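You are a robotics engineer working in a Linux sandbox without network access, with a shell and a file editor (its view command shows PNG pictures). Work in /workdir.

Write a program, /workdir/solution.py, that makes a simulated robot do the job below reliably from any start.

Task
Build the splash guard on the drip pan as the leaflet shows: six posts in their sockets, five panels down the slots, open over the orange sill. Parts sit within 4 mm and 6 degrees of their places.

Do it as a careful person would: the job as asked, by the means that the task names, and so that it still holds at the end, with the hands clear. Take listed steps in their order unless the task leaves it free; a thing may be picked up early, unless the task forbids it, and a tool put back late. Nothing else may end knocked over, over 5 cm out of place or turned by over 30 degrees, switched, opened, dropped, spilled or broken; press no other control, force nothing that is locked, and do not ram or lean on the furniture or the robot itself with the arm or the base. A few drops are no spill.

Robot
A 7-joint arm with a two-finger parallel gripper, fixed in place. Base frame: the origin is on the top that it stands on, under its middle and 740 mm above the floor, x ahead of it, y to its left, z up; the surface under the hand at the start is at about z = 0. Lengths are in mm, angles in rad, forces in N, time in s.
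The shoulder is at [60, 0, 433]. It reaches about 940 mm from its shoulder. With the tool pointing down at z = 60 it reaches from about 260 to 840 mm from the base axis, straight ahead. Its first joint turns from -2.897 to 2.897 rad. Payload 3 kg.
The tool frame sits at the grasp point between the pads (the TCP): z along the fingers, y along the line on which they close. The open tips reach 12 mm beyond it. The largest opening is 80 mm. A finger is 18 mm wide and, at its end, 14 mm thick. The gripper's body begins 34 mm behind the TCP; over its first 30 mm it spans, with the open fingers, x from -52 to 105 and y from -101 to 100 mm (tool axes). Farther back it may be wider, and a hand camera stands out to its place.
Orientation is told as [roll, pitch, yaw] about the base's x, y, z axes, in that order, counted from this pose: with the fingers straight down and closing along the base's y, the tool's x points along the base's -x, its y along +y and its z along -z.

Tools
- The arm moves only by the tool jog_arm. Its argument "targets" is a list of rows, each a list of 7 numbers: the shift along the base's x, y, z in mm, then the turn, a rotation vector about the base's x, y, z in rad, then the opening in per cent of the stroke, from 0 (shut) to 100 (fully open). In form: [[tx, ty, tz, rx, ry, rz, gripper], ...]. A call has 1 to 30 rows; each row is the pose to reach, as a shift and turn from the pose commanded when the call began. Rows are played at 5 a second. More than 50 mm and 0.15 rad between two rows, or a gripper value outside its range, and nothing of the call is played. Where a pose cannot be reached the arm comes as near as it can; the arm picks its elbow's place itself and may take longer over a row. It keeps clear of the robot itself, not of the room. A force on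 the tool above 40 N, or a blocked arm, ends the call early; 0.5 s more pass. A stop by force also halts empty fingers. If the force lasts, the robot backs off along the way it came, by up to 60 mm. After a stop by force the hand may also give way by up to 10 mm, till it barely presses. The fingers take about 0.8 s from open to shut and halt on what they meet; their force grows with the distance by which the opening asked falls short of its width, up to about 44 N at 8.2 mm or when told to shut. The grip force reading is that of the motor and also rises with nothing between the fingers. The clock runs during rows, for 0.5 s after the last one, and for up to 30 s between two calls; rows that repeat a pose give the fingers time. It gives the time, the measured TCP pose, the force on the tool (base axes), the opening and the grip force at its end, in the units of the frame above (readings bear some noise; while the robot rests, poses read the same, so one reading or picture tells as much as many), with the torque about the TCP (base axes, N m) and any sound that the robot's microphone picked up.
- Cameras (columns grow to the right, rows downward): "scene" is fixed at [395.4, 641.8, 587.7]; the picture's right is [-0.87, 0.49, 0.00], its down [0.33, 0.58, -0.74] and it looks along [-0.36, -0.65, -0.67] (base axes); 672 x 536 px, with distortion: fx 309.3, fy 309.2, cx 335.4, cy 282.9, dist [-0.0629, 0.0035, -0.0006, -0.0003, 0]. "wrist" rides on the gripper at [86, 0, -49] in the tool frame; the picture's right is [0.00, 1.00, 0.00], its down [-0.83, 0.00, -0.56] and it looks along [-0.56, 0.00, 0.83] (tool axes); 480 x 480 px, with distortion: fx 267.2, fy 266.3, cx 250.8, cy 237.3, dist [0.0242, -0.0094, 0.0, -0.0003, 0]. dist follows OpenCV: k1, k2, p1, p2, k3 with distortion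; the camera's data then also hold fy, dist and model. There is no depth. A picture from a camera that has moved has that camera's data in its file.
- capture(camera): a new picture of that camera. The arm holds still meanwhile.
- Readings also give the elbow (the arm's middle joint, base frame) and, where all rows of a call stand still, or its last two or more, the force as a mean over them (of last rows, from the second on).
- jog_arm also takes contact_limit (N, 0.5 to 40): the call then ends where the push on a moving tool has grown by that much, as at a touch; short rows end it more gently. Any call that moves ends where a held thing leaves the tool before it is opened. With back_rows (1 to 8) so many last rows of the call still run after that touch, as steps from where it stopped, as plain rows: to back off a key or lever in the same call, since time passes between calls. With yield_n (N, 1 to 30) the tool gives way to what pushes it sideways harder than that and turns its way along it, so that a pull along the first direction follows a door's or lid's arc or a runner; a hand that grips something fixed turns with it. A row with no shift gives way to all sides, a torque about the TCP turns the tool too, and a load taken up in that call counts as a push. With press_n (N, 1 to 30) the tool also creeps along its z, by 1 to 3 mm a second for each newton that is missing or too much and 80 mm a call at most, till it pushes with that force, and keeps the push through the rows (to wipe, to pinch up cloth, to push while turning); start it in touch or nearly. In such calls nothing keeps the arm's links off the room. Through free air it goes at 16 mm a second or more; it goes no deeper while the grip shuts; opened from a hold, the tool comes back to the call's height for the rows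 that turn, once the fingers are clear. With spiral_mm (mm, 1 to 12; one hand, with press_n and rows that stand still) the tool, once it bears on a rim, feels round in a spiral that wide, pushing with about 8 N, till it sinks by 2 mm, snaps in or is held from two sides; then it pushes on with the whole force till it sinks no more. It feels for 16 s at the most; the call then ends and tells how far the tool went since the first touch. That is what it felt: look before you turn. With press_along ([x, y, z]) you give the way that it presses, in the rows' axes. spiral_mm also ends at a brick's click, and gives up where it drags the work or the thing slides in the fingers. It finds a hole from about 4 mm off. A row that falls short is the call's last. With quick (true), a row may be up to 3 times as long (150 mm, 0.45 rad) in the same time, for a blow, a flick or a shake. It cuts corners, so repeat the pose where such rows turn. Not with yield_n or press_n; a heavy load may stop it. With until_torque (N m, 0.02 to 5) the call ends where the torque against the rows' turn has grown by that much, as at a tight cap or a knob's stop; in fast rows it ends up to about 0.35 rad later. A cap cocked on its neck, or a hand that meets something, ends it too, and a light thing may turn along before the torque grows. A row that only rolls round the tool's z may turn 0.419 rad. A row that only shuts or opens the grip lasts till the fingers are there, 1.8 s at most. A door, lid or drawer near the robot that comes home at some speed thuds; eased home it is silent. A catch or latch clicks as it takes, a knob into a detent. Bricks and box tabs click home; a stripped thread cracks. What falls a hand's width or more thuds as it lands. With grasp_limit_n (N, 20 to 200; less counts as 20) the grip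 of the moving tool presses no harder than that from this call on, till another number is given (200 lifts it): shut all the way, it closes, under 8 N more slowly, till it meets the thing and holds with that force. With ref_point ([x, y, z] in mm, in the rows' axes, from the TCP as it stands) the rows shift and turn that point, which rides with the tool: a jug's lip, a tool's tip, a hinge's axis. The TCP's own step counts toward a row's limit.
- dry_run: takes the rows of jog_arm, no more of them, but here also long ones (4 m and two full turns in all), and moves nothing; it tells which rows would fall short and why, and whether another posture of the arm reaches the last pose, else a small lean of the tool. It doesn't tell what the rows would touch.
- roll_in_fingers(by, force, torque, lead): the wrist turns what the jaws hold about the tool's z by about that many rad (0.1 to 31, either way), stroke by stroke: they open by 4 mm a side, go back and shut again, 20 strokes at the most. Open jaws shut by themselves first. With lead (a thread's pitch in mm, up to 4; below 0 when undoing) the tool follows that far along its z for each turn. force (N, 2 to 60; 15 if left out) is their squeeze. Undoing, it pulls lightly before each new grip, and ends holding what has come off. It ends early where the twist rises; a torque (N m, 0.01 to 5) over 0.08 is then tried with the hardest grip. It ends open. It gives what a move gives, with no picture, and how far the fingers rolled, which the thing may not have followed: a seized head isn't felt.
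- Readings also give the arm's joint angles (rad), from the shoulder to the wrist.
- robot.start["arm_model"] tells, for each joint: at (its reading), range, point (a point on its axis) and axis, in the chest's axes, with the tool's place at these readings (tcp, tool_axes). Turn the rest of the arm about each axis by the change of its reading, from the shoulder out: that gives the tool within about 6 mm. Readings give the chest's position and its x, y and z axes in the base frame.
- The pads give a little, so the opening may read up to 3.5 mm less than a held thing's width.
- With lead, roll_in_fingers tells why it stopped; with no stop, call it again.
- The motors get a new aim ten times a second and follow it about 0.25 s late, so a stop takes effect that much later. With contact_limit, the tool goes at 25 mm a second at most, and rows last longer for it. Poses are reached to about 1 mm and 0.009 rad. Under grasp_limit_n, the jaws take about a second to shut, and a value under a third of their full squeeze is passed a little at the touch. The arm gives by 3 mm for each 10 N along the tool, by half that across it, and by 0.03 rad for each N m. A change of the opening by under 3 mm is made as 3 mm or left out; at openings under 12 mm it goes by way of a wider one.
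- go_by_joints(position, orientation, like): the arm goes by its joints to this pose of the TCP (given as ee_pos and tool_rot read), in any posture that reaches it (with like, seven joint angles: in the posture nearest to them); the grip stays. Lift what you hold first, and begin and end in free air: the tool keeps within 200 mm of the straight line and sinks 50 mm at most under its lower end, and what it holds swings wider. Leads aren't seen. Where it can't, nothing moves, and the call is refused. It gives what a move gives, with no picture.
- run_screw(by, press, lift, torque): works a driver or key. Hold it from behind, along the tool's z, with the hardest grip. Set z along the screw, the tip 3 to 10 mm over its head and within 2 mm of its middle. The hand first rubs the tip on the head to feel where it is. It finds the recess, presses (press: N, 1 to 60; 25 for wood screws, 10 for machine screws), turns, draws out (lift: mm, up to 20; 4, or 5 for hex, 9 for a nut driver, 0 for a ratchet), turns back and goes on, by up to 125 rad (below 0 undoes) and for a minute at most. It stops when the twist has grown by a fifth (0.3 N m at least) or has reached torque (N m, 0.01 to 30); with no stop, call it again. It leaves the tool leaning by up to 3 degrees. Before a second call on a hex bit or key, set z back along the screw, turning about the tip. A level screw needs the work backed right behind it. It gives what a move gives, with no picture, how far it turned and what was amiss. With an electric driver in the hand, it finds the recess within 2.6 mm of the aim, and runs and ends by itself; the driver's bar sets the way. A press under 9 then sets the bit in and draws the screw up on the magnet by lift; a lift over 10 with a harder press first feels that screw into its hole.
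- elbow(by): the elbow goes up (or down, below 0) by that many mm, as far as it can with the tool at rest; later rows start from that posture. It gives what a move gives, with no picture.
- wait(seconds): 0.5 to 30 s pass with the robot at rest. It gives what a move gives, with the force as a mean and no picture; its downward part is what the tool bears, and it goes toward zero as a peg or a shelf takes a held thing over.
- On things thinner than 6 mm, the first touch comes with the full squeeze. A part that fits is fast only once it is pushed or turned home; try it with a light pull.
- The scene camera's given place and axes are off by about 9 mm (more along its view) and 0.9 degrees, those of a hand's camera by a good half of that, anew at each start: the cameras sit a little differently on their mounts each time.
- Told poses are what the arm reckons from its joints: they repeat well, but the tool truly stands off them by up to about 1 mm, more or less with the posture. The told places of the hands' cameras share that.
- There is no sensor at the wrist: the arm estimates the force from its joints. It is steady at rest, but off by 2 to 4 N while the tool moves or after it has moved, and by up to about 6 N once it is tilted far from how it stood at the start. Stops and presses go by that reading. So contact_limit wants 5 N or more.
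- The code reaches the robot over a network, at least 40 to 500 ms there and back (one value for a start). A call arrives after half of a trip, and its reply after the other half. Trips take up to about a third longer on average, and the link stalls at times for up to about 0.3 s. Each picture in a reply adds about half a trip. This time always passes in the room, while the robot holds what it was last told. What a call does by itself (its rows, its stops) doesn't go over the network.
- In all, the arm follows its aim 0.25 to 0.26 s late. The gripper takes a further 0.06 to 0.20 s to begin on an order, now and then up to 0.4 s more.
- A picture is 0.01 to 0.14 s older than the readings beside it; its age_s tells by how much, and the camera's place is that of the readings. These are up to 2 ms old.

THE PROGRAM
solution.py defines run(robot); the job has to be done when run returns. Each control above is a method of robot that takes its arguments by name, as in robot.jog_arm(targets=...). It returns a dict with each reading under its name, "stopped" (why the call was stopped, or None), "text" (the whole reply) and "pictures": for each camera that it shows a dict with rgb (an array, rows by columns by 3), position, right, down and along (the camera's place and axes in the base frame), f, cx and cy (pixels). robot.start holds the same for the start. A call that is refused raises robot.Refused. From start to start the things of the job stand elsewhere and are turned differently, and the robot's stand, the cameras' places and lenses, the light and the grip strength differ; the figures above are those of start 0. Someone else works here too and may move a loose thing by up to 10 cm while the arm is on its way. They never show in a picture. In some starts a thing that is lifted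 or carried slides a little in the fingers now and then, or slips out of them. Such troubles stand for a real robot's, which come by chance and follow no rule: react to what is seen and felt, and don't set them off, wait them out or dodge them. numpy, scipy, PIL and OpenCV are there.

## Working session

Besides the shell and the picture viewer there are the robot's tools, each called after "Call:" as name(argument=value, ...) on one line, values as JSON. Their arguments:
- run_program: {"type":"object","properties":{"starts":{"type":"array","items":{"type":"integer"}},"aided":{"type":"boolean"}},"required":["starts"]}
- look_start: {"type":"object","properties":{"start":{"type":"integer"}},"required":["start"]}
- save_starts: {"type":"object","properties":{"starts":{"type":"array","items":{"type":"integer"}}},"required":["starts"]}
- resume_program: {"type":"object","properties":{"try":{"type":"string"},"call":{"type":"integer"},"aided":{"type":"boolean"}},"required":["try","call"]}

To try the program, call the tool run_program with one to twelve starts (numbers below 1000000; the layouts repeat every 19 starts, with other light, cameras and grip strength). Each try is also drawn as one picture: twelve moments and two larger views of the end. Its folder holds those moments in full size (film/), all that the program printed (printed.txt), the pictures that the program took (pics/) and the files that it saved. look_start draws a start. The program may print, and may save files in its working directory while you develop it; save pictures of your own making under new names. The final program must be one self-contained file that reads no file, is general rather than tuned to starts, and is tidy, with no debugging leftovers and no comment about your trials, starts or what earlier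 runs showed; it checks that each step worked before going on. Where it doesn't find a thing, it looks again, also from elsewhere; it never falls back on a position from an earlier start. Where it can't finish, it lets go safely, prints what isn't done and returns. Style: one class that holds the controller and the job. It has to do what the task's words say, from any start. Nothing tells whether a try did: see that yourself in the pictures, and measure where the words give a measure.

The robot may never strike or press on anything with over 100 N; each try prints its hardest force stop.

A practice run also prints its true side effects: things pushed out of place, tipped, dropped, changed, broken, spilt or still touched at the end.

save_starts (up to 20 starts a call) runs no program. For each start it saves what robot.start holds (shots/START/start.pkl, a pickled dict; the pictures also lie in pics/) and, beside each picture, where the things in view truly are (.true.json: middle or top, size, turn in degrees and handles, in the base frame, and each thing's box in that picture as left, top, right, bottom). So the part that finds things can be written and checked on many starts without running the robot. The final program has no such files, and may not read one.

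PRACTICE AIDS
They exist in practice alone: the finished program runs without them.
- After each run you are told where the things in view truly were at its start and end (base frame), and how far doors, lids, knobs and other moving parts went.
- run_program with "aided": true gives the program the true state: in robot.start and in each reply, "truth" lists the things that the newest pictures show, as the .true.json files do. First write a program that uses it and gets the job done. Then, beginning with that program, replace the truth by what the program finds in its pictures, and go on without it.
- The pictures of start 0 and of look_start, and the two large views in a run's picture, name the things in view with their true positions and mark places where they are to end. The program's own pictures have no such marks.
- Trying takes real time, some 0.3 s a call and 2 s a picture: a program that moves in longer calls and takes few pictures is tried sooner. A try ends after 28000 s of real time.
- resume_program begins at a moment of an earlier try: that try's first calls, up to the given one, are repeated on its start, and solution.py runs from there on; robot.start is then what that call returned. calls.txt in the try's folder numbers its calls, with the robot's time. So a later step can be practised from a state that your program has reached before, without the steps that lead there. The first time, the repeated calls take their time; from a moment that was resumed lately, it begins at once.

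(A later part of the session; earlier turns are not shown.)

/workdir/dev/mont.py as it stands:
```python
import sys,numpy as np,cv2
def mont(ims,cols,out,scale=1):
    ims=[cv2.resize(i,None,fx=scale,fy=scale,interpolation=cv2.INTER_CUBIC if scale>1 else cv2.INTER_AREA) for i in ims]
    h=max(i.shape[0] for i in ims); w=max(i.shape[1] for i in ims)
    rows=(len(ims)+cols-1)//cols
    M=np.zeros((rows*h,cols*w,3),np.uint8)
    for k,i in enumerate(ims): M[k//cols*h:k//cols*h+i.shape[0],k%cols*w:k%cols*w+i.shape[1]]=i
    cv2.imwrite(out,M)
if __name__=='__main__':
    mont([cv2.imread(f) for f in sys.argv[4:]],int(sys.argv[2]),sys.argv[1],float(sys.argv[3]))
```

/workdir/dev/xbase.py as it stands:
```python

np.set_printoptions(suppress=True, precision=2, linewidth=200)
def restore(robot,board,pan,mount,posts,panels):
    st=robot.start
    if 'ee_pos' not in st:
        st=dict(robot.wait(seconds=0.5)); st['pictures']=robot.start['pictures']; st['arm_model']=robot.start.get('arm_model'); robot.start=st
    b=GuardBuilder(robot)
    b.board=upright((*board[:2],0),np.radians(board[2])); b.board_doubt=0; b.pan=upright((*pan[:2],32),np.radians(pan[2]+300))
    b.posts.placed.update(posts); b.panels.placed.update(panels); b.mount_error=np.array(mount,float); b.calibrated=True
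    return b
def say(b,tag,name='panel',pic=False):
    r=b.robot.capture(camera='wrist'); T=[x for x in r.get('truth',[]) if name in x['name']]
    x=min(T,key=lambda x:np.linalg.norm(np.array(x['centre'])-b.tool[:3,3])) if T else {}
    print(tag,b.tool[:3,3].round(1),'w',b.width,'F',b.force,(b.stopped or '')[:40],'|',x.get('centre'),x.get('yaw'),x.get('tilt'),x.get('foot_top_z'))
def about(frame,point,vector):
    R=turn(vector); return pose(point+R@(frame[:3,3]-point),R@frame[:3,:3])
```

```bash
cd /workdir && cat src/44_recovery.py; cat dev/mk.py
```

```text
    # ------------------------------------------------------------ recovering a part that has fallen

    def find_fallen(self, kind):
        """The lying frame of a part that is neither in the stock nor in a seat."""
        taken = np.array([(frame @ kind.lying)[:3, 3] for frame in self.standing_parts(kind)] + [-1000 * UP])

        def is_free(frames):
            places = frames[:, :3, 3]
            local = apply(inverse(self.board), places)
            lowest = places[:, 2] - np.abs(frames[:, 2, :3]) @ kind.extent - kind.thickness / 2
            return ((np.linalg.norm((places[:, None] - taken) * (1, 1, 0.4), axis=2).min(1) > 26) & (lowest > -6)
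                    & (box_distance(local, LEAFLET_STEPS[:1] + [(0, 20, 0), (0, 0, 200)]) > 0)
                    & (np.linalg.norm((places - self.chain.points[0])[:, :2], axis=1) > 150))

        best, best_mark, store = None, 0.6, apply(self.board, np.mean(kind.store, 0))
        around = [apply(self.board, (x, y, 0)) for y in (-150, 120) for x in (-480, -180, 180, 480)]
        for place in [store if self.lost_at is None else self.lost_at, store, self.pan[:3, 3]] + around:
            yaws = ALL_ROUND + self.random.random() * ALL_ROUND[1]
            views = list(self.views_of(np.r_[place[:2], 20], 300, 130, yaws))
            if len(views) < 2:
                continue
            lying, mark = search_fallen(views, kind, place, 220, is_free, self.random)
            for turned in (0.0, np.pi / 12):
                if mark > 0.4:
                    close = [*self.views_of(lying[:3, 3], 210, 110, yaws + turned), *views][:3]
                    lying, mark = search_fallen(close, kind, lying[:3, 3], 70, is_free, self.random)
                    if mark > best_mark:
                        best, best_mark = lying, mark
                    if best_mark > 0.7:
                        return best
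        if best is None:
            raise Setback(f"a {kind.name} is not to be found")
        return best

    def room_round(self, points):
        """How far the points keep from everything tall, as seen from above."""
        return np.linalg.norm((points[:, None] - self.obstacles())[..., :2], axis=2).min()

    def spare_spots(self):
        """Ways to lay a post on the board beside the holder, with level and free ground round it."""
        spots = [self.board @ upright((x, y, BOARD_Z), yaw) for x, y in SPARE_SPOTS for yaw in ALL_ROUND]
        areas = [plan_grid(spot, 60, 25, 10).reshape(-1, 3) for spot in spots]
        return [spot @ pose(POST_RADIUS * UP) @ inverse(POST_LYING) for spot, area in zip(spots, areas)
                if (self.ground_under(area) == BOARD_Z).all() and self.room_round(area) > 25]

    def stand_up(self, lying):
        """Returns a lying post to the holder. If it lies aslant or ill for that, it is first laid beside the holder."""
        kind, opening = self.posts, 36.0
        ground = self.ground_under(apply(lying, [(-30, 0, 0), (45, 0, 0)]))
        is_flat = ground[0] == ground[1] and -9 < lying[2, 3] - POST_RADIUS - ground[0] < 5
        if is_flat:
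            lying = upright(np.r_[lying[:2, 3], ground[0] + POST_RADIUS], yaw_of(lying))
        part = lying @ inverse(POST_LYING)
        leans = [*product([0], (-0.31, 0, 0.35, 0.66)), *product([np.pi], (-0.31, -0.14, 0, 0.35, 0.55))]
        styles = list(product((37, 20, 0, -20), leans))
        grasps = [POST_LYING @ hand_pose((offset, 0, 3 + 5 * abs(tilt)), yaw, tilt) for offset, (yaw, tilt) in styles]
        paths = [self.lift_path(kind, part, grasp) for grasp in grasps]
        costs = self.crowding([path[0] for path in paths], opening=opening)
        costs += [abs(offset - 20) / 40 for offset, _ in styles]
        costs[[self.ground_room(path[0], finger_ends(opening)) < 0 for path in paths]] = np.inf
        standing = [self.board @ upright(HOLDER_AT + (*hole, HOLDER_TOP_Z), yaw)
                    for hole in HOLDER_GRID for yaw in ALL_ROUND]
        onward = np.full(len(grasps), np.inf)
        for k in np.flatnonzero(np.isfinite(self.path_costs(paths, costs))):
            if is_flat and grasps[k][2, 2] < 0.01 and np.isfinite(onward).sum() < 3:
                ends = [self.lift_path(kind, frame, grasps[k]) for frame in standing]
                onward[k] = self.path_costs(ends, self.crowding([end[0] for end in ends])).min()
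        self.misses.append(lying[:3, 3])
        choice = self.travel_to_best(paths, costs + np.minimum(onward, 100))
        self.opening = opening
        self.glide(paths[choice][1])
        self.lower(paths[choice][0][2, 3])
        self.grip(kind, part)
        self.glide(paths[choice][1], paths[choice][-1])
        self.set_down(standing if np.isfinite(onward[choice]) else self.spare_spots())
        kind.stock = None

    def resting(self, lying, load=(0, 0, 0)):
        """The frame in which the ground bears a panel that lies at this place and is pressed down at that point."""
        heights = self.ground_under(apply(lying, PANEL_FACE)) + PANEL_THICK / 2
        slope_x, slope_y, height = linprog(load + UP, -PANEL_FACE - UP, -heights, bounds=(None, None)).x
        slant = turn(np.arctan([slope_y, -slope_x, 0]))
        return upright(np.r_[lying[:2, 3], height], yaw_of(lying)) @ pose(rotation=slant)

    def settled(self, lying):
        """The frame in which a panel was seen, corrected by how the ground there can bear it."""
        rests = [self.resting(shifted(lying, shift)) for shift in [0 * UP, *5 * heading(np.arange(8) * np.pi / 4)]]
        best = min(rests, key=lambda rest: np.dot(gap(rest, lying), (1, 80)))
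        return shifted(best, (lying - best)[:3, 3] * (1, 1, 0)) if np.dot(gap(best, lying), (1, 80)) < 14 else lying

    def pinch_plans(self, lying):
        """Ways to pinch a lying panel: for each its poses, as a function of roll, push and depth, a path and a cost.

        It costs more if the panel lies aslant, and more again if it may rock or tip as it is pushed.
        """
        def tipping(frame, load):
            return np.linalg.norm(self.resting(frame, load)[:3, 2] - lying[:3, 2])

        part, plans = lying @ inverse(PANEL_LYING), []
        rocking = max(tipping(lying, 0.45 * load) for load in PRESS_POINTS[1:])
        for half in HALVES:
            edge = lying @ half @ pose((0, -PANEL_HEIGHT / 2, PANEL_THICK / 2))
            unrest = 60 * np.linalg.norm(lying[:2, 2]) + 40 * rocking + 15 * self.misses_at(lying)
            unrest += 100 * max(tipping(shifted(lying, push * edge[:3, 1]), half[:3, 1] * reach)
                                for push, reach in ((8, 38), (22, 0)))
            for yaw, tilt in product((0, np.pi), (0, 0.2, -0.2)):
                hand = hand_pose((0, STROKE / 2, FINGER_END * math.cos(tilt) - 9 * abs(tilt)), yaw, tilt)

                def poses(roll, push, depth, edge=edge, hand=hand):
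                    return shifted(edge @ pose(-depth * UP, turn([roll, 0, 0])) @ hand, push * edge[:3, 1] * (1, 1, 0))

                start, end = poses(PINCH_ROLL, -6, 1), poses(0, 16, 3)
                room, spare = (min(self.ground_room(tool, finger_ends(STROKE, margin)) for tool in (start, end))
                               for margin in (0, 5))
                cost = self.crowding([start, end], opening=STROKE).max()
                cost += 10 * abs(tilt) + 1.5 * np.clip(7 - spare, 0, 10)
                path = self.lift_path(self.panels, part, inverse(part) @ start)
                plans.append((poses, [end] + path, cost + unrest if room > -2 else np.inf))
        ways, paths, costs = zip(*plans)
        return ways, paths, np.array(costs)

    def slides_freely(self, lying, load, end):
        """Whether a lying panel, pressed down at that point, gets to the end without running into anything."""
        distance, angle = gap(*(upright(frame[:3, 3], yaw_of(frame)) for frame in (lying, end)))
        room = min(self.room_round(apply(lying, PANEL_FACE)) - 2, 6)
        frames = [between(lying, end, share) for share in np.linspace(0, 1, 2 + int((distance + 70 * angle) / 8))]
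        for here, there in zip(frames, frames[1:]):
            resting = self.resting(here, load)
            before = apply(resting, 1.06 * PANEL_FACE)
            after = apply(there @ inverse(here), before)
            is_blocked = (self.ground_under(after) > np.maximum(before[:, 2] + 4, self.ground_under(before))).any()
            turns_aslant = angle > 0.1 and resting[2, 2] < 0.999
            if is_blocked or turns_aslant or self.room_round(apply(there, PANEL_FACE)) < room:
                return False
        return True

    def drag_plans(self, lying, load, end):
        """Paths on which the fingertips slide a lying panel, their costs, and the opening: wide if it is to turn."""
        spin = np.angle(np.exp(1j * (yaw_of(end) - yaw_of(lying))))
        opening, yaws = (60.0, (3, 9)) if abs(spin) > 0.1 else (0.0, range(12))
        first, last = (apply(self.resting(frame, load), load) + UP * (FINGER_END + 2) for frame in (lying, end))
        part, paths, costs = lying @ inverse(PANEL_LYING), [], []
        for tilt, yaw in product((0.0, 0.35, 0.7), yaw_of(lying) + np.array(yaws) * np.pi / 6):
            start, stop = hand_pose(first, yaw, tilt), hand_pose(last, yaw + spin, tilt)
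            trail = [between(stop, start, share) for share in (0.0, 0.33, 0.67)]
            paths.append(trail + self.lift_path(self.panels, part, inverse(part) @ start))
            costs.append(self.crowding(trail + [start], opening=opening).max() + 6 * tilt)
        return paths, costs, opening

    def rack_rests(self):
        """Frames in which a panel lies squarely across both rails, with room for the fingers between them."""
        return [self.board @ pose(RACK_AT + (0, y, GROUND[-1, 1, 2] + PANEL_THICK / 2)) @ half
                for y in (-40, -10, 20, 50) for half in HALVES]

    def better_place(self, lying):
        """Where to press on a lying panel and where to slide it for an easier pinch; None if it lies best as it is."""
        best, least = None, self.path_costs(*self.pinch_plans(lying)[1:]).min()
        if least < 10:
            return None
        loads = [load for load in PRESS_POINTS if self.path_costs(*self.drag_plans(lying, load, lying)[:2]).min() < 60]
        shifts = (10 + 190 * self.random.random((400, 1)) ** 2) * heading(self.random.uniform(0, 2 * np.pi, 400))
        spins = self.random.uniform(-1.6, 1.6, 400) * (self.random.random(400) < 0.6) * (lying[2, 2] > 0.999)
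        ends = [self.resting(upright(lying[:3, 3] + shift, yaw_of(lying) + spin)) for shift, spin in zip(shifts, spins)]
        ends += [rest for rest in self.rack_rests() if rest[:3, 0] @ lying[:3, 0] > 0]
        plans = [self.pinch_plans(end)[1:] for end in ends]
        efforts = [5 + np.dot(gap(lying, end), (1 / 30, 1)) for end in ends]
        guesses = [effort + 3 + costs.min() + max(340 - self.reach_to(end), 0) / 5
                   for effort, (_, costs), end in zip(efforts, plans, ends)]
        for k in np.argsort(guesses):
            free = [load for load in loads if guesses[k] < least and self.slides_freely(lying, load, ends[k])]
            cost = efforts[k] + self.path_costs(*plans[k]).min() if free else np.inf
            for load in free:
                if cost < least and self.path_costs(*self.drag_plans(lying, load, ends[k])[:2]).min() < 60:
                    best, least = (load, ends[k]), cost
        return best

    def drag(self, lying, load, end):
        """Slides a lying panel along under the fingertips."""
        paths, costs, opening = self.drag_plans(lying, load, end)
        stop, _, _, start, above, *_, top = paths[self.travel_to_best(paths, costs)]
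        self.opening = opening
        self.glide(above)
        self.lower(start[2, 3] - 12, 6)
        self.bear_down(shifted(stop, UP * (self.aim - stop)[2, 3]), contact_limit=22)
        self.lost_at = end[:3, 3]
        self.glide(shifted(self.aim, 30 * UP), shifted(self.aim, (top - start)[:3, 3]))

    def pinch(self, lying):
        """Takes a lying panel by its long edges: one finger pushes it on till the other drops past its far edge."""
        ways, paths, costs = self.pinch_plans(lying)
        choice = self.travel_to_best(paths, costs)
        poses = ways[choice]
        self.misses.append(lying[:3, 3])
        self.opening = STROKE
        self.glide(shifted(poses(PINCH_ROLL, -6, 0), 14 * UP))
        self.jog(poses(PINCH_ROLL, -6, 5), step=2, contact_limit=6)
        depth = (poses(PINCH_ROLL, -6, 0) - self.tool)[:3, 3] @ lying[:3, 2]
        if depth < -2:
            raise Setback("the finger does not get beside the panel")
        levelling = [poses(PINCH_ROLL * (1 - share), 5 + 4 * share, depth + 1.7 * share)
                     for share in np.linspace(0, 1, 8)]
        self.jog(poses(PINCH_ROLL, -6, depth), *levelling, step=3)
        self.jog(poses(0, 16, depth + 3.2), step=1)
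        if self.force[2] > 18:
            raise Setback("the other finger does not get beside the panel")
        depth += 3.2 + np.clip(self.ground_room(self.aim, finger_ends(STROKE)) - 4, 0, 5)
        self.jog(poses(0, 16, depth), step=1, contact_limit=15)
        self.grip(self.pinched, lying @ inverse(PANEL_LYING), poses(0, 0, max(depth - 1.5, PANEL_THICK)))
        self.glide(shifted(self.aim, 30 * UP), paths[choice][-1])
        if depth < 9:
            self.deepen()
        self.sight_held(self.look())

    def deepen(self):
        """Rests a panel that is pinched by the very fingertips on the rails, and slides the fingers farther past it."""
        shifts = self.rest_at([rest @ inverse(PANEL_LYING) for rest in self.rack_rests()])
        part = self.tool @ self.held.frame
        self.set_opening(STROKE)
        self.jog(shifted(self.aim, -9 * UP), step=1, contact_limit=25)
        self.grip(self.pinched, part)
        self.glide(*(shifted(self.aim, shift) for shift in shifts))

    def level_cost(self, number):
        """What it costs to bring a pinched panel into that seat, with the hand lying level beside the guard."""
        kind, held = self.pinched, inverse(PANEL_LYING @ hand_pose((0, 0, FINGER_TIP), 0.0))
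        plans = [self.seat_path(kind, self.seat(kind, number) @ turned, held) for turned in kind.turns]
        return self.path_costs(*zip(*plans)).min() + max(350 - self.reach_to(self.seat(kind, number)), 0) / 20

    def reseat(self, lying):
        """Brings a lying panel into the empty seat that suits a level hand best."""
        kind = self.pinched
        cost, number = min((self.level_cost(number), number) for number in self.empty_seats(kind))
        if not np.isfinite(cost):
            raise OutOfReach("no empty seat leaves room for a level hand")
        for view in self.views_of_seat(self.seat(kind, number)):
            self.track_pan(view, self.seat(kind, number))
            break
        self.pinch(lying)
        self.install(number)

    def prop_of(self, part):
        """The frame of the panel in the rack against which this one leans, or None."""
        local = inverse(self.board) @ part
        is_leaning = part[2, 2] < 0.9 and abs(local[0, 0]) > 0.94 and abs(local[0, 3] - RACK_AT[0]) < 45
        is_propped = is_leaning and len(self.empty_seats(self.panels)) > 1
        return self.board @ pose((RACK_AT[0], local[1, 3], RACK_TOP_Z)) if is_propped else None

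    def shove(self, part, prop):
        """Pushes a leaning panel along till a corner of its prop stands free, and tells where it is then."""
        offset, side = (inverse(prop) @ part)[0, 3], -np.sign(prop[:3, 1] @ part[:3, 2])
        paths, ends = [], []
        for way, quarter in product((1, -1), range(4)):
            reach, aside = (PANEL_LENGTH / 2 + 14, 22) if quarter % 2 else (PANEL_LENGTH / 2 + 9, 34)
            first, last = way * offset + 10, min(way * offset, -SHOVE)
            start, stop = (prop @ hand_pose((way * (reach + x), side * aside, -24), quarter * np.pi / 2)
                           for x in (first, last))
            paths.append([stop] + self.lift_path(self.panels, prop, inverse(prop) @ start))
            ends.append(shifted(part, prop[:3, 0] * (way * last - offset)))
        choice = self.travel_to_best(paths, [self.crowding(path[:2], opening=0).max() for path in paths])
        stop, start, above, *_, top = paths[choice]
        self.opening = 0
        self.glide(shifted(above, 15 * UP))
        self.glide(start, stop, step=4, contact_limit=8)
        self.glide(start, above, top)
        return ends[choice]

    def take_leaning(self, lying, seat):
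        """Takes a panel that stands on an edge or, if another one props it up, that one."""
        kind = self.panels
        part = max((lying @ half @ inverse(PANEL_LYING) for half in HALVES), key=lambda frame: frame[2, 3])
        prop = self.prop_of(part)
        kind.stock = [part @ pose(-4 * UP)] if prop is None else [prop, self.shove(part, prop)]
        self.fetch(kind, kind.stock[0], seat, look_again=False)
        kind.stock = None

    def recover(self, kind, seat):
        """Finds a part that has fallen and takes the next step towards a seat."""
        kind.stock = []
        lying = self.find_fallen(kind)
        self.lost_at = lying[:3, 3]
        if kind is self.posts:
            self.stand_up(lying)
        elif lying[2, 2] < 0.8:
            self.take_leaning(lying, seat)
        else:
            lying = self.settled(lying)
            slide = self.better_place(lying)
            self.drag(lying, *slide) if slide else self.reseat(lying)

"""python3 dev/mk.py [RUN START CALL] [drops=[('panel',n_placed,height,dx,dy),..]] [stop=N installs] [extra=file] -> dev solution.py"""
import sys,re
exec(open('/workdir/dev/ld.py').read())
a=[x for x in sys.argv[1:] if '=' not in x]; o=dict(x.split('=',1) for x in sys.argv[1:] if '=' in x)
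src=''.join(open(f).read() for f in sorted(glob.glob('/workdir/src/*.py')))
t=f"\n\nDROPS={o.get('drops','[]')}\nSTOP={o.get('stop',99)}\n"
if a:
    run,st,call=map(int,a); L=load(run,st); T={}
    for _,_,r in L[:call+1]:
        for x in r.get('truth') or []: T[x['name']]=x
    B,P=T['splash guard kit board'],T['hexagonal drip pan']; pl={'post':[],'panel':[]}
    for l in open(rundir(run,st)+'/printed.txt'):
        m=re.match(r'install@(\d+) == (\w+) (\d)',l)
        if m and int(m[1])<=call: pl[m[2]].append(int(m[3]))
    t+=f"RESUME=({(*B['centre'][:2],B['yaw'])},{(*P['centre'][:2],P['yaw'])},{mount_of(run,st).tolist()},{pl['post']},{pl['panel']})\n"
else: t+="RESUME=None\n"
print(t.strip())
open('/workdir/solution.py','w').write(src+t+open('/workdir/dev/xbase.py').read()+open('/workdir/dev/inject.py').read()+(open(o['extra']).read() if 'extra' in o else '')+open('/workdir/dev/footer.py').read())
import ast; ast.parse(open('/workdir/solution.py').read())
```

View /workdir/runs/066_start1024/film.png

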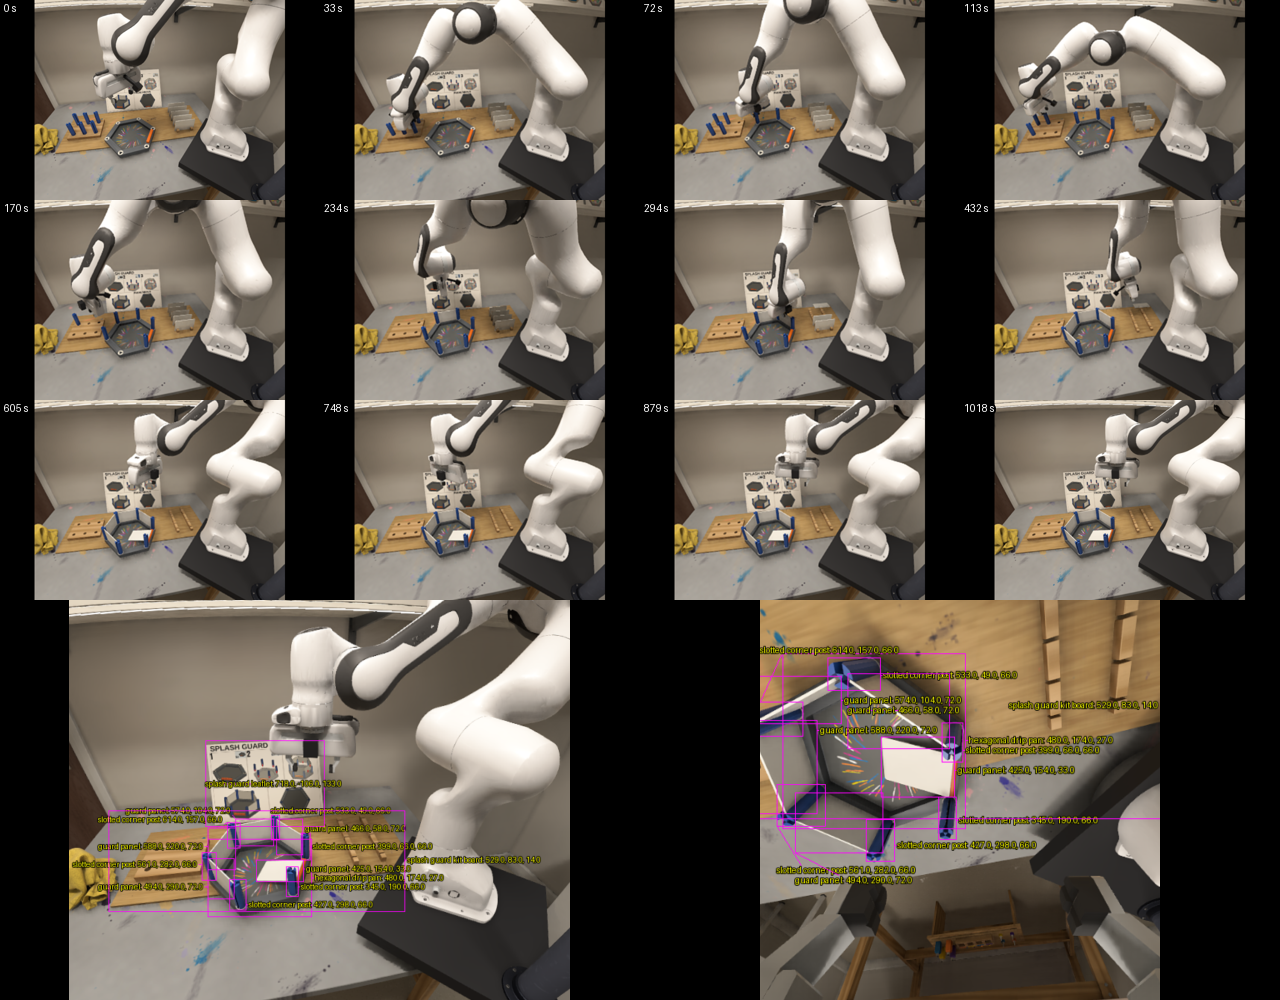

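```bash
cd /workdir && ls . dev; grep -n -i -E "left the tool|stop|short" runs/066_start1024/calls.txt | head -20; sed -n 1,5p runs/066_start1024/calls.txt | cut -c1-250; cat dev/ld.py dev/xbase.py dev/inject.py dev/footer.py
```

```text
.:
dev
final_backup.py
pics
runs
shots
solution.py
src
start0
truth.txt

dev:
ba.py
ba0.py
base.py
both.py
br.sh
build.sh
calls.py
cam.py
check.py
e1.py
e2.py
e3.py
e4.py
e5.py
e6.py
e7.py
ed.py
footer.py
h4.py
heldpics.py
holders.pkl
inject.py
job1.py
kin.py
ld.py
mk.py
mk_fset.py
mk_pset.py
mont.py
off.py
old_21_held.py
ov.py
p1.py
p2.py
pset.pkl
refs.py
replay.py
room.py
sim.py
slides.py
slips.py
t1.py
t_drag.py
t_elbow.py
t_fallen.py
t_first.py
t_first2.py
t_first3.py
t_fmark.py
t_fs.py
t_held.py
t_held2.py
t_pan.py
t_plan.py
t_post.py
t_post2.py
t_post3.py
t_ref.py
t_reseat.py
t_sph.py
t_views.py
tri.py
wrap.py
x_moved.py
xbase.py
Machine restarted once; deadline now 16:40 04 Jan
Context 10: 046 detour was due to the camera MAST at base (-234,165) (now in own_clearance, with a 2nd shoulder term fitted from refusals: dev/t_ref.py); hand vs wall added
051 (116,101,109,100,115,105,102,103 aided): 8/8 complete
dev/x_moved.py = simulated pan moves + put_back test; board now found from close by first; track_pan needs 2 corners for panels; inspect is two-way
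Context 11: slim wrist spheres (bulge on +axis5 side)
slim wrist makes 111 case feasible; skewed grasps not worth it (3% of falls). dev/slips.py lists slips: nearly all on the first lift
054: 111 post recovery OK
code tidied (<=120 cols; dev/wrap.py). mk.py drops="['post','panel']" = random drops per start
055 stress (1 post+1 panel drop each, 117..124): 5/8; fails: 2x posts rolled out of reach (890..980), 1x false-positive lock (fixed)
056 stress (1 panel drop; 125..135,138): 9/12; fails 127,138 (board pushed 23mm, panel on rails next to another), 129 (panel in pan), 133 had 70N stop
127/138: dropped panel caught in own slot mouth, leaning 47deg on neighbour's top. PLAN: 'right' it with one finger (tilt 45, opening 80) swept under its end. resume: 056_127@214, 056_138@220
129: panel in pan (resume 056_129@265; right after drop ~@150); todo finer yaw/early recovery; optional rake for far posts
1 0.1 s capture
2 0.4 s capture
3 3.7 s go_by_joints
4 3.9 s capture
5 7.3 s go_by_joints
import pickle,sys,glob
sys.path.insert(0,'/workdir/dev')
from mont import mont
exec(''.join(open(f).read() for f in sorted(glob.glob('/workdir/src/[12]*.py'))))
np.set_printoptions(suppress=True,precision=2,linewidth=200)
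def tool_of(r): return pose(r["ee_pos"], Rotation.from_euler("xyz", r["tool_rot"]).as_matrix() @ DOWNWARD)
def rundir(run,start=None): return glob.glob(f'/workdir/runs/{int(run):03d}_start{"*" if start is None else start}')[0]
def load(run,start=None):
    L=pickle.load(open(rundir(run,start)+'/log.pkl','rb'))
    for _,_,r in L:
        for p in (r.get('pictures') or {}).values():
            if p['rgb'].ndim<3: p['rgb']=cv2.imdecode(p['rgb'],1)
    return L
def mount_of(run,start=None):
    l=[l for l in open(rundir(run,start)+'/printed.txt') if l.startswith('mount')][0]
    return np.array(eval(l[l.index('['):l.index(']')+1]))
def shots(L):
    out={}; last=L[0][2]
    for n,(name,kw,r) in enumerate(L):
        if 'ee_pos' in r: last=r
        if name=='capture': out[n]=(r['pictures'][kw['camera']],tool_of(last),last['gripper_width'],r.get('truth'))
    return out
def bgr(pic,g=1.3): return np.clip(pic['rgb'][:,:,::-1].astype(float)*g,0,255).astype(np.uint8).copy()

def mnt(L): return inverse(tool_of(L[0][2]))@camera_frame(L[0][2]['pictures']['wrist'])
def calib(run,start):
    """mount error and pan by the present fit_mount, on the run's first four wrist views after the start"""
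    L=load(run,start); S=shots(L); l=[l for l in open(rundir(run,start)+'/printed.txt') if l.startswith('mount')][0]
    w=l[l.index(']')+1:].replace('[','').replace(']','').split(); pan=upright([float(x) for x in w[:3]],np.radians(float(w[3])))
    n0=[n for n in S if n+6 in S and n+2 in S and n+4 in S and abs(L[n-1][2]['joint angles'][0]-L[n+5][2]['joint angles'][0])<0.3][0]
    return fit_mount([make_view(S[n][0],mnt(L)) for n in range(n0,n0+7,2)],pan)

np.set_printoptions(suppress=True, precision=2, linewidth=200)
def restore(robot,board,pan,mount,posts,panels):
    st=robot.start
    if 'ee_pos' not in st:
        st=dict(robot.wait(seconds=0.5)); st['pictures']=robot.start['pictures']; st['arm_model']=robot.start.get('arm_model'); robot.start=st
    b=GuardBuilder(robot)
    b.board=upright((*board[:2],0),np.radians(board[2])); b.board_doubt=0; b.pan=upright((*pan[:2],32),np.radians(pan[2]+300))
    b.posts.placed.update(posts); b.panels.placed.update(panels); b.mount_error=np.array(mount,float); b.calibrated=True
    return b
def say(b,tag,name='panel',pic=False):
    r=b.robot.capture(camera='wrist'); T=[x for x in r.get('truth',[]) if name in x['name']]
    x=min(T,key=lambda x:np.linalg.norm(np.array(x['centre'])-b.tool[:3,3])) if T else {}
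    print(tag,b.tool[:3,3].round(1),'w',b.width,'F',b.force,(b.stopped or '')[:40],'|',x.get('centre'),x.get('yaw'),x.get('tilt'),x.get('foot_top_z'))
def about(frame,point,vector):
    R=turn(vector); return pose(point+R@(frame[:3,3]-point),R@frame[:3,:3])
class _Done(BaseException): pass
def _inject():
    G=GuardBuilder; glide,install=G.glide,G.install; n=[0]
    def g(s,*t,**o):
        import sys
        if s.held and len(t)==2 and sys._getframe(1).f_code.co_name=='fetch':
            for d in DROPS:
                if d[0]==s.held.kind.name and d[1]==len(s.held.kind.placed):
                    DROPS.remove(d)
                    if len(d)==2:
                        way=(sys._getframe(1).f_locals['seat']-t[1])[:3,3]@s.board[:3,:3]*RNG.uniform(.1,.9)
                        d+=(100,*way[:2]) if RNG.random()<.4 else (RNG.uniform(55,90),*(RNG.uniform(4,12)*heading(RNG.uniform(0,7)))[:2])
                    print('DROP',d[:2],np.round(d[2:]))
                    f=min(1,d[2]/100); top=pose(t[0][:3,3]*(1-f)+t[1][:3,3]*f,t[1][:3,:3])
                    end=shifted(top,s.board[:3,:3]@(d[3],d[4],0))
                    s.jog(t[0],top)
                    if np.hypot(d[3],d[4])>110:
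                        ends=[pose(end[:3,3],turn(UP*a)@turn(s.board[:3,0]*(d+(0,))[5])@end[:3,:3]) for a in (0,.5,-.5)]; end=ends[s.travel_to_best([[e] for e in ends])]
                    rows=s.as_rows(s.rows_to([end],15)+[end]*4)
                    for r in rows[-6:]: r[6]=min(100,(s.held.kind.thickness+6)/.8)
                    s.note(s.robot.jog_arm(targets=rows)); s.aim=s.tool; s.jog(shifted(s.aim,UP*max(0,215-s.aim[2,3]))); s.set_opening(0); raise Setback('DEV DROP')
        return glide(s,*t,**o)
    def i(s,number):
        r=install(s,number); n[0]+=1
        if n[0]>=STOP: raise _Done
        return r
    G.glide,G.install=g,i
    def loud(f):
        def w(s):
            try: return f(s)
            except (ValueError,cv2.error):
                import traceback; print(traceback.format_exc()); raise
        return w
    G.step,G.regain_footing=loud(G.step),loud(G.regain_footing)
def run(robot):
    global RNG,DROPS
    RNG=np.random.default_rng(int(robot.start['pictures']['wrist']['rgb'].sum()))
    DROPS=[(d,int(RNG.integers(6 if d=='post' else 5))) if isinstance(d,str) else d for d in DROPS]
    _inject()
    try:
        if not RESUME: return GuardBuilder(robot).build()
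        b=restore(robot,*RESUME); b.opening=0 if b.width<2 else b.opening
        if 'experiment' in globals(): return experiment(b)
        b.regain_footing(); b.build()
    except _Done: print('STOPPED')


import pickle as _pk, time as _tm, traceback as _tb
class _Spy:
    def __init__(s, robot):
        s._r = robot; s.start = robot.start; s.Refused = robot.Refused; s._log = [('start', {}, dict(robot.start))]; s._n = 0; s._notes = []
    def __getattr__(s, name):
        def f(**kw):
            try: r = getattr(s._r, name)(**kw)
            except s.Refused as e:
                print(f'  #REFUSED {name} {np.round(kw.get("like",[]),2)} {e}'); raise
            s._n += 1; s._log.append((name, kw, dict(r)))
            if 'ee_pos' in r:
                x = ''
                if name == 'go_by_joints': x = f" dq={np.abs(np.array(kw['like'])-r['joint angles']).max():.2f}"
                odd = [l for l in r['text'].split('\n') if any(w in l for w in ('leant', 'sound', 'heard', 'short', 'slid', 'left'))]
                print(f"  #{s._n} {name[:3]} t={r['time']} p={r['ee_pos']} F={r['wrist_force']} w={r['gripper_width']} q={np.round(r['joint angles'],2).tolist()}{x} {(r['stopped'] or '')[:60]}")
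                if name == 'elbow': print('ELBOW', s._n, kw)
                if odd: print('ODD', s._n, odd)
            else:
                print(f"  #{s._n} {name} {r['text'] if name!='capture' else kw}")
                if r.get('would fall short'): print('DRY', s._n, r['text'][:150])
            return r
        return f
def _trace(spy):
    G = GuardBuilder
    def wrap(owner, name, say):
        get, put = (globals().get, globals().__setitem__) if owner is None else (lambda n: getattr(owner, n, None), lambda n, v: setattr(owner, n, v))
        old = get(name)
        if old is None: return
        def new(*a, **k):
            before = {x: getattr(a[0], x) for x in ('pan', 'board')} if owner else None
            r = old(*a, **k)
            try:
                t = say(r, before, *a, **k)
                if t: print(f'{name}@{spy._n}', t)
            except Exception: print(_tb.format_exc())
            return r
        put(name, new)
    r1 = lambda x: np.round(np.asarray(x, float), 1).tolist()
    def rel(a, b):
        d = inverse(a) @ b; return f'{r1(d[:3,3])} {r1(np.degrees(turn_vector(d[:3,:3])))}'
    def held(r, _, view, kind, h):
        spy._notes.append(('held', spy._n, h, r[0])); low = np.array([0, 0, -90.])
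        return f'top {r1(r[0][:3,3]-h[:3,3])} low {r1(apply(r[0],low)-apply(h,low))} share {r[1]:.2f} tilt {np.degrees(np.arctan2(h[0,2],-h[2,2])):.0f} x {h[0,3]:.0f}'
    def loc(r, _, view, frame, half):
        if __import__('sys')._getframe(2).f_code.co_name in ('fetch', 'install'): return 'NONE' if r is None else rel(frame, r)
    wrap(None, 'fit_held', held)
    wrap(None, 'locate_post', loc); wrap(None, 'locate_panel', loc)
    wrap(G, 'calibrate', lambda r, b, s: print('mount', s.mount_error.round(4).tolist(), s.pan[:3,3].round(2), np.degrees(yaw_of(s.pan))))
    wrap(G, 'sight_corners', lambda r, b, s, *a: ' '.join(f'{k}:{r1((p-apply(s.pan,SOCKET_PLACES[k]))[:2])}' for k, p in r.items()) or 'none')
    wrap(G, 'find_pan', lambda r, b, s, *a: rel(b['pan'], s.pan))
    for n in ('survey_holder', 'survey_rack'): wrap(G, n, lambda r, b, s, *a: str([r1((inverse(s.board) @ f)[:2,3]) for f in r]))
    wrap(G, 'lower', lambda r, b, s, *a: f'press {r-OVERSHOOT:.1f}' if a[1:]==(14,) else ''); wrap(G, 'insert', lambda r, b, s, *a: 'OUT' if r is None else f'proud {r:.1f}'); wrap(G, 'put_back', lambda *a: 'done'); wrap(G, 'inspect', lambda r, b, s: f'{s.posts.placed} {s.panels.placed}')
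    def done(r, b, s, number):
        return f'== {"panel" if s.panels.placed else "post"} {number}'
    def truth(name):
        T = [x for _, _, r in spy._log[-12:] for x in r.get('truth') or [] if name in x['name'] and 3 < x['tilt'] < 177]
        return T and (T[-1]['centre'], T[-1]['tilt'], T[-1]['yaw'])
    wrap(None, 'search_fallen', lambda r, b, views, kind, *a: f"n={len(views)} {r[0] is not None and (r1(r[0][:3,3]), r1(np.degrees(Rotation.from_matrix(r[0][:3,:3]).as_euler('xyz'))))} mark {r[1]:.2f} truth {truth(kind.name)}")
    for n in ('pinch', 'stand_up', 'drag', 'shove', 'set_down', 'deepen'): wrap(G, n, lambda r, b, s, *a: f'w={s.width}')
    wrap(G, 'install', done)
_run = run
def run(robot):
    np.set_printoptions(suppress=True, precision=3, linewidth=200)
    spy = _Spy(robot); _trace(spy); t = _tm.process_time()
    try: _run(spy)
    except Exception: print(_tb.format_exc())
    finally:
        for i, (_n, _k, _r) in enumerate(spy._log):
            for _p in (_r.get('pictures') or {}).values() if i else ():
                _p['rgb'] = cv2.imencode('.jpg', _p['rgb'], [cv2.IMWRITE_JPEG_QUALITY, 98, cv2.IMWRITE_JPEG_SAMPLING_FACTOR, cv2.IMWRITE_JPEG_SAMPLING_FACTOR_444])[1]
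        _pk.dump(spy._log, open('log.pkl', 'wb')); _pk.dump(spy._notes, open('notes.pkl', 'wb'))
    print('cpu', round(_tm.process_time() - t)); print(' ' * 3000)
```

```bash
cd /workdir && cat dev/check.py; cat dev/off.py; cat dev/calls.py; ls runs/066_start1024/pics | sed -n '90,130p' | tr '\n' ' '
```

```text
"""stdin: per line 'start panx pany panyaw | x y z yaw ... (6 posts, 5 panels)'"""
import sys,numpy as np
for l in sys.stdin:
    if not l.strip(): continue
    a,b=l.split('|'); s,px,py,yw=map(float,a.split()); P=np.array(b.replace(';',' ').split(),float).reshape(-1,4)
    ang=yw+300+60*np.arange(6); S=px+1j*py+135*np.exp(1j*np.radians(ang)); M=(S[:-1]+S[1:])/2
    out=[]
    for parts,seats,yaws,sym,z in ((P[:6],S,ang,120,66),(P[6:],M,ang[:-1]+120,180,72)):
        D=np.abs((parts[:,0]+1j*parts[:,1])[:,None]-seats); k=D.argmin(1)
        out.append(f"{len(set(k))} seats, {np.hypot(D.min(1),parts[:,2]-z).max():.1f} mm, {np.abs((parts[:,3]-yaws[k]+sym/2)%sym-sym/2).max():.0f} deg")
    print(int(s),'posts:',out[0],'| panels:',out[1])
"""offline planner harness"""
import pickle,sys,glob,json,os
os.environ['OMP_NUM_THREADS']='1'; os.environ['OPENBLAS_NUM_THREADS']='1'
exec(''.join(open(f).read() for f in sorted(glob.glob('/workdir/src/[1234]*.py'))))
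np.set_printoptions(suppress=True,precision=2,linewidth=200)
def truth(s):
    T={}
    cur=None
    for l in open('/workdir/truth.txt'):
        if l.startswith('=='): cur=int(l.split()[1]); continue
        if cur!=s: continue
        name=l[:l.index('[')].strip(); p=eval(l[l.index('['):l.index(']')+1]); yaw=float(l.split(']')[-1].split()[0])
        T.setdefault(name,[]).append((np.array(p),np.radians(yaw)))
    return T
def builder(s):
    st=pickle.load(open(f'/workdir/shots/{s}/start.pkl','rb'))
    b=GuardBuilder(Record(start=st,Refused=KeyError)); T=truth(s)
    p,y=T.get('rd kit board',[(np.array([433,-315,0.]),np.pi) if s==4 else (np.array([529,83,0.]),np.radians(-135))])[0]; b.board=upright(p*(1,1,0),y)
    b.board_doubt=0.
    p,yp=T['nal drip pan'][0]; b.pan=upright(np.r_[p[:2],34],yp+np.radians(300))
    posts=[b.board@upright((x,yy,111),np.radians(25*(3*j+i))) for j,yy in enumerate((-50,40)) for i,x in enumerate((-370,-305,-240))]
    panels=[b.board@pose((300,yy,88)) for yy in range(-100,93,48)]
    return b,posts,panels
exec(open('/workdir/dev/ld.py').read())
L=load(sys.argv[1],sys.argv[2])
for n,(name,kw,r) in enumerate(L):
    if (len(sys.argv)>3 and int(sys.argv[3])<=n<=int(sys.argv[4])) or (len(sys.argv)==3 and r.get('stopped') and 'as was asked' not in r['stopped']):
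        if 'ee_pos' in r: print(n,name,{k:v for k,v in kw.items() if k not in('targets','position','orientation','like')},np.round(r['ee_pos']),np.round(r['tool_rot'],2),'F',np.round(r['wrist_force']),'w',r['gripper_width'],'elb',np.round(r['elbow']),str(r['stopped'])[:60])
        else: print(n,name)
199_wrist.png 203_wrist.json 203_wrist.png 209_wrist.json 209_wrist.png 214_wrist.json 214_wrist.png 220_wrist.json 220_wrist.png 225_wrist.json 225_wrist.png 231_wrist.json 231_wrist.png 235_wrist.json 235_wrist.png 241_wrist.json 241_wrist.png 245_wrist.json 245_wrist.png 251_wrist.json 251_wrist.png 256_wrist.json 256_wrist.png 262_wrist.json 262_wrist.png 265_wrist.json 265_wrist.png 267_wrist.json 267_wrist.png 269_wrist.json 269_wrist.png 271_wrist.json 271_wrist.png 275_wrist.json 275_wrist.png 278_wrist.json 278_wrist.png 280_wrist.json 280_wrist.png 282_wrist.json 282_wrist.png 
```

```bash
cd /workdir && python3 dev/mk.py
```

```text
DROPS=[]
STOP=99
RESUME=None
```

Call:
run_program(starts=[1024], aided=true)

```text
start 1024: the program ran to its end; ended at 367 s after 227 calls; force stops 0; side effects: none; picture: runs/067_start1024/film.png
truly, at the start (base frame, mm): hexagonal drip pan middle [479.0, 174.0, 27.0], turned -67.0 degrees; slotted corner post middle [755.0, 380.0, 60.0], turned -135.0 degrees; slotted corner post middle [709.0, 334.0, 60.0], turned -110.0 degrees; slotted corner post middle [663.0, 288.0, 60.0], turned -85.0 degrees; slotted corner post middle [819.0, 317.0, 60.0], turned -60.0 degrees; slotted corner post middle [773.0, 271.0, 60.0], turned -35.0 degrees; slotted corner post middle [727.0, 225.0, 60.0], turned -10.0 degrees; guard panel middle [246.0, -58.0, 48.0], turned -135.0 degrees; guard panel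 middle [280.0, -92.0, 48.0], turned -135.0 degrees; guard panel middle [314.0, -126.0, 48.0], turned -135.0 degrees; guard panel middle [348.0, -160.0, 48.0], turned -135.0 degrees; guard panel middle [382.0, -194.0, 48.0], turned -135.0 degrees; splash guard kit board middle [529.0, 83.0, 14.0], turned -135.0 degrees
truly, at the end (base frame, mm): hexagonal drip pan middle [480.0, 174.0, 27.0], turned -67.0 degrees; slotted corner post middle [345.0, 190.0, 66.0], turned 54.0 degrees; slotted corner post middle [398.0, 66.0, 66.0], turned 113.0 degrees; slotted corner post middle [532.0, 50.0, 66.0], turned 173.0 degrees; slotted corner post middle [427.0, 299.0, 66.0], turned -127.0 degrees; slotted corner post middle [561.0, 282.0, 66.0], turned -67.0 degrees; slotted corner post middle [613.0, 158.0, 66.0], turned -7.0 degrees; guard panel middle [386.0, 245.0, 72.0], turned -127.0 degrees; guard panel middle [494.0, 290.0, 72.0], turned -7.0 degrees; guard panel middle [587.0, 221.0, 72.0], turned -67.0 degrees; guard panel middle [466.0, 58.0, 72.0], turned -7.0 degrees; guard panel middle [573.0, 104.0, 72.0], turned -127.0 degrees; splash guard kit board middle [529.0, 83.0, 14.0], turned -135.0 degrees; splash guard leaflet middle [718.0, -106.0, 133.0], turned -135.0 degrees
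```

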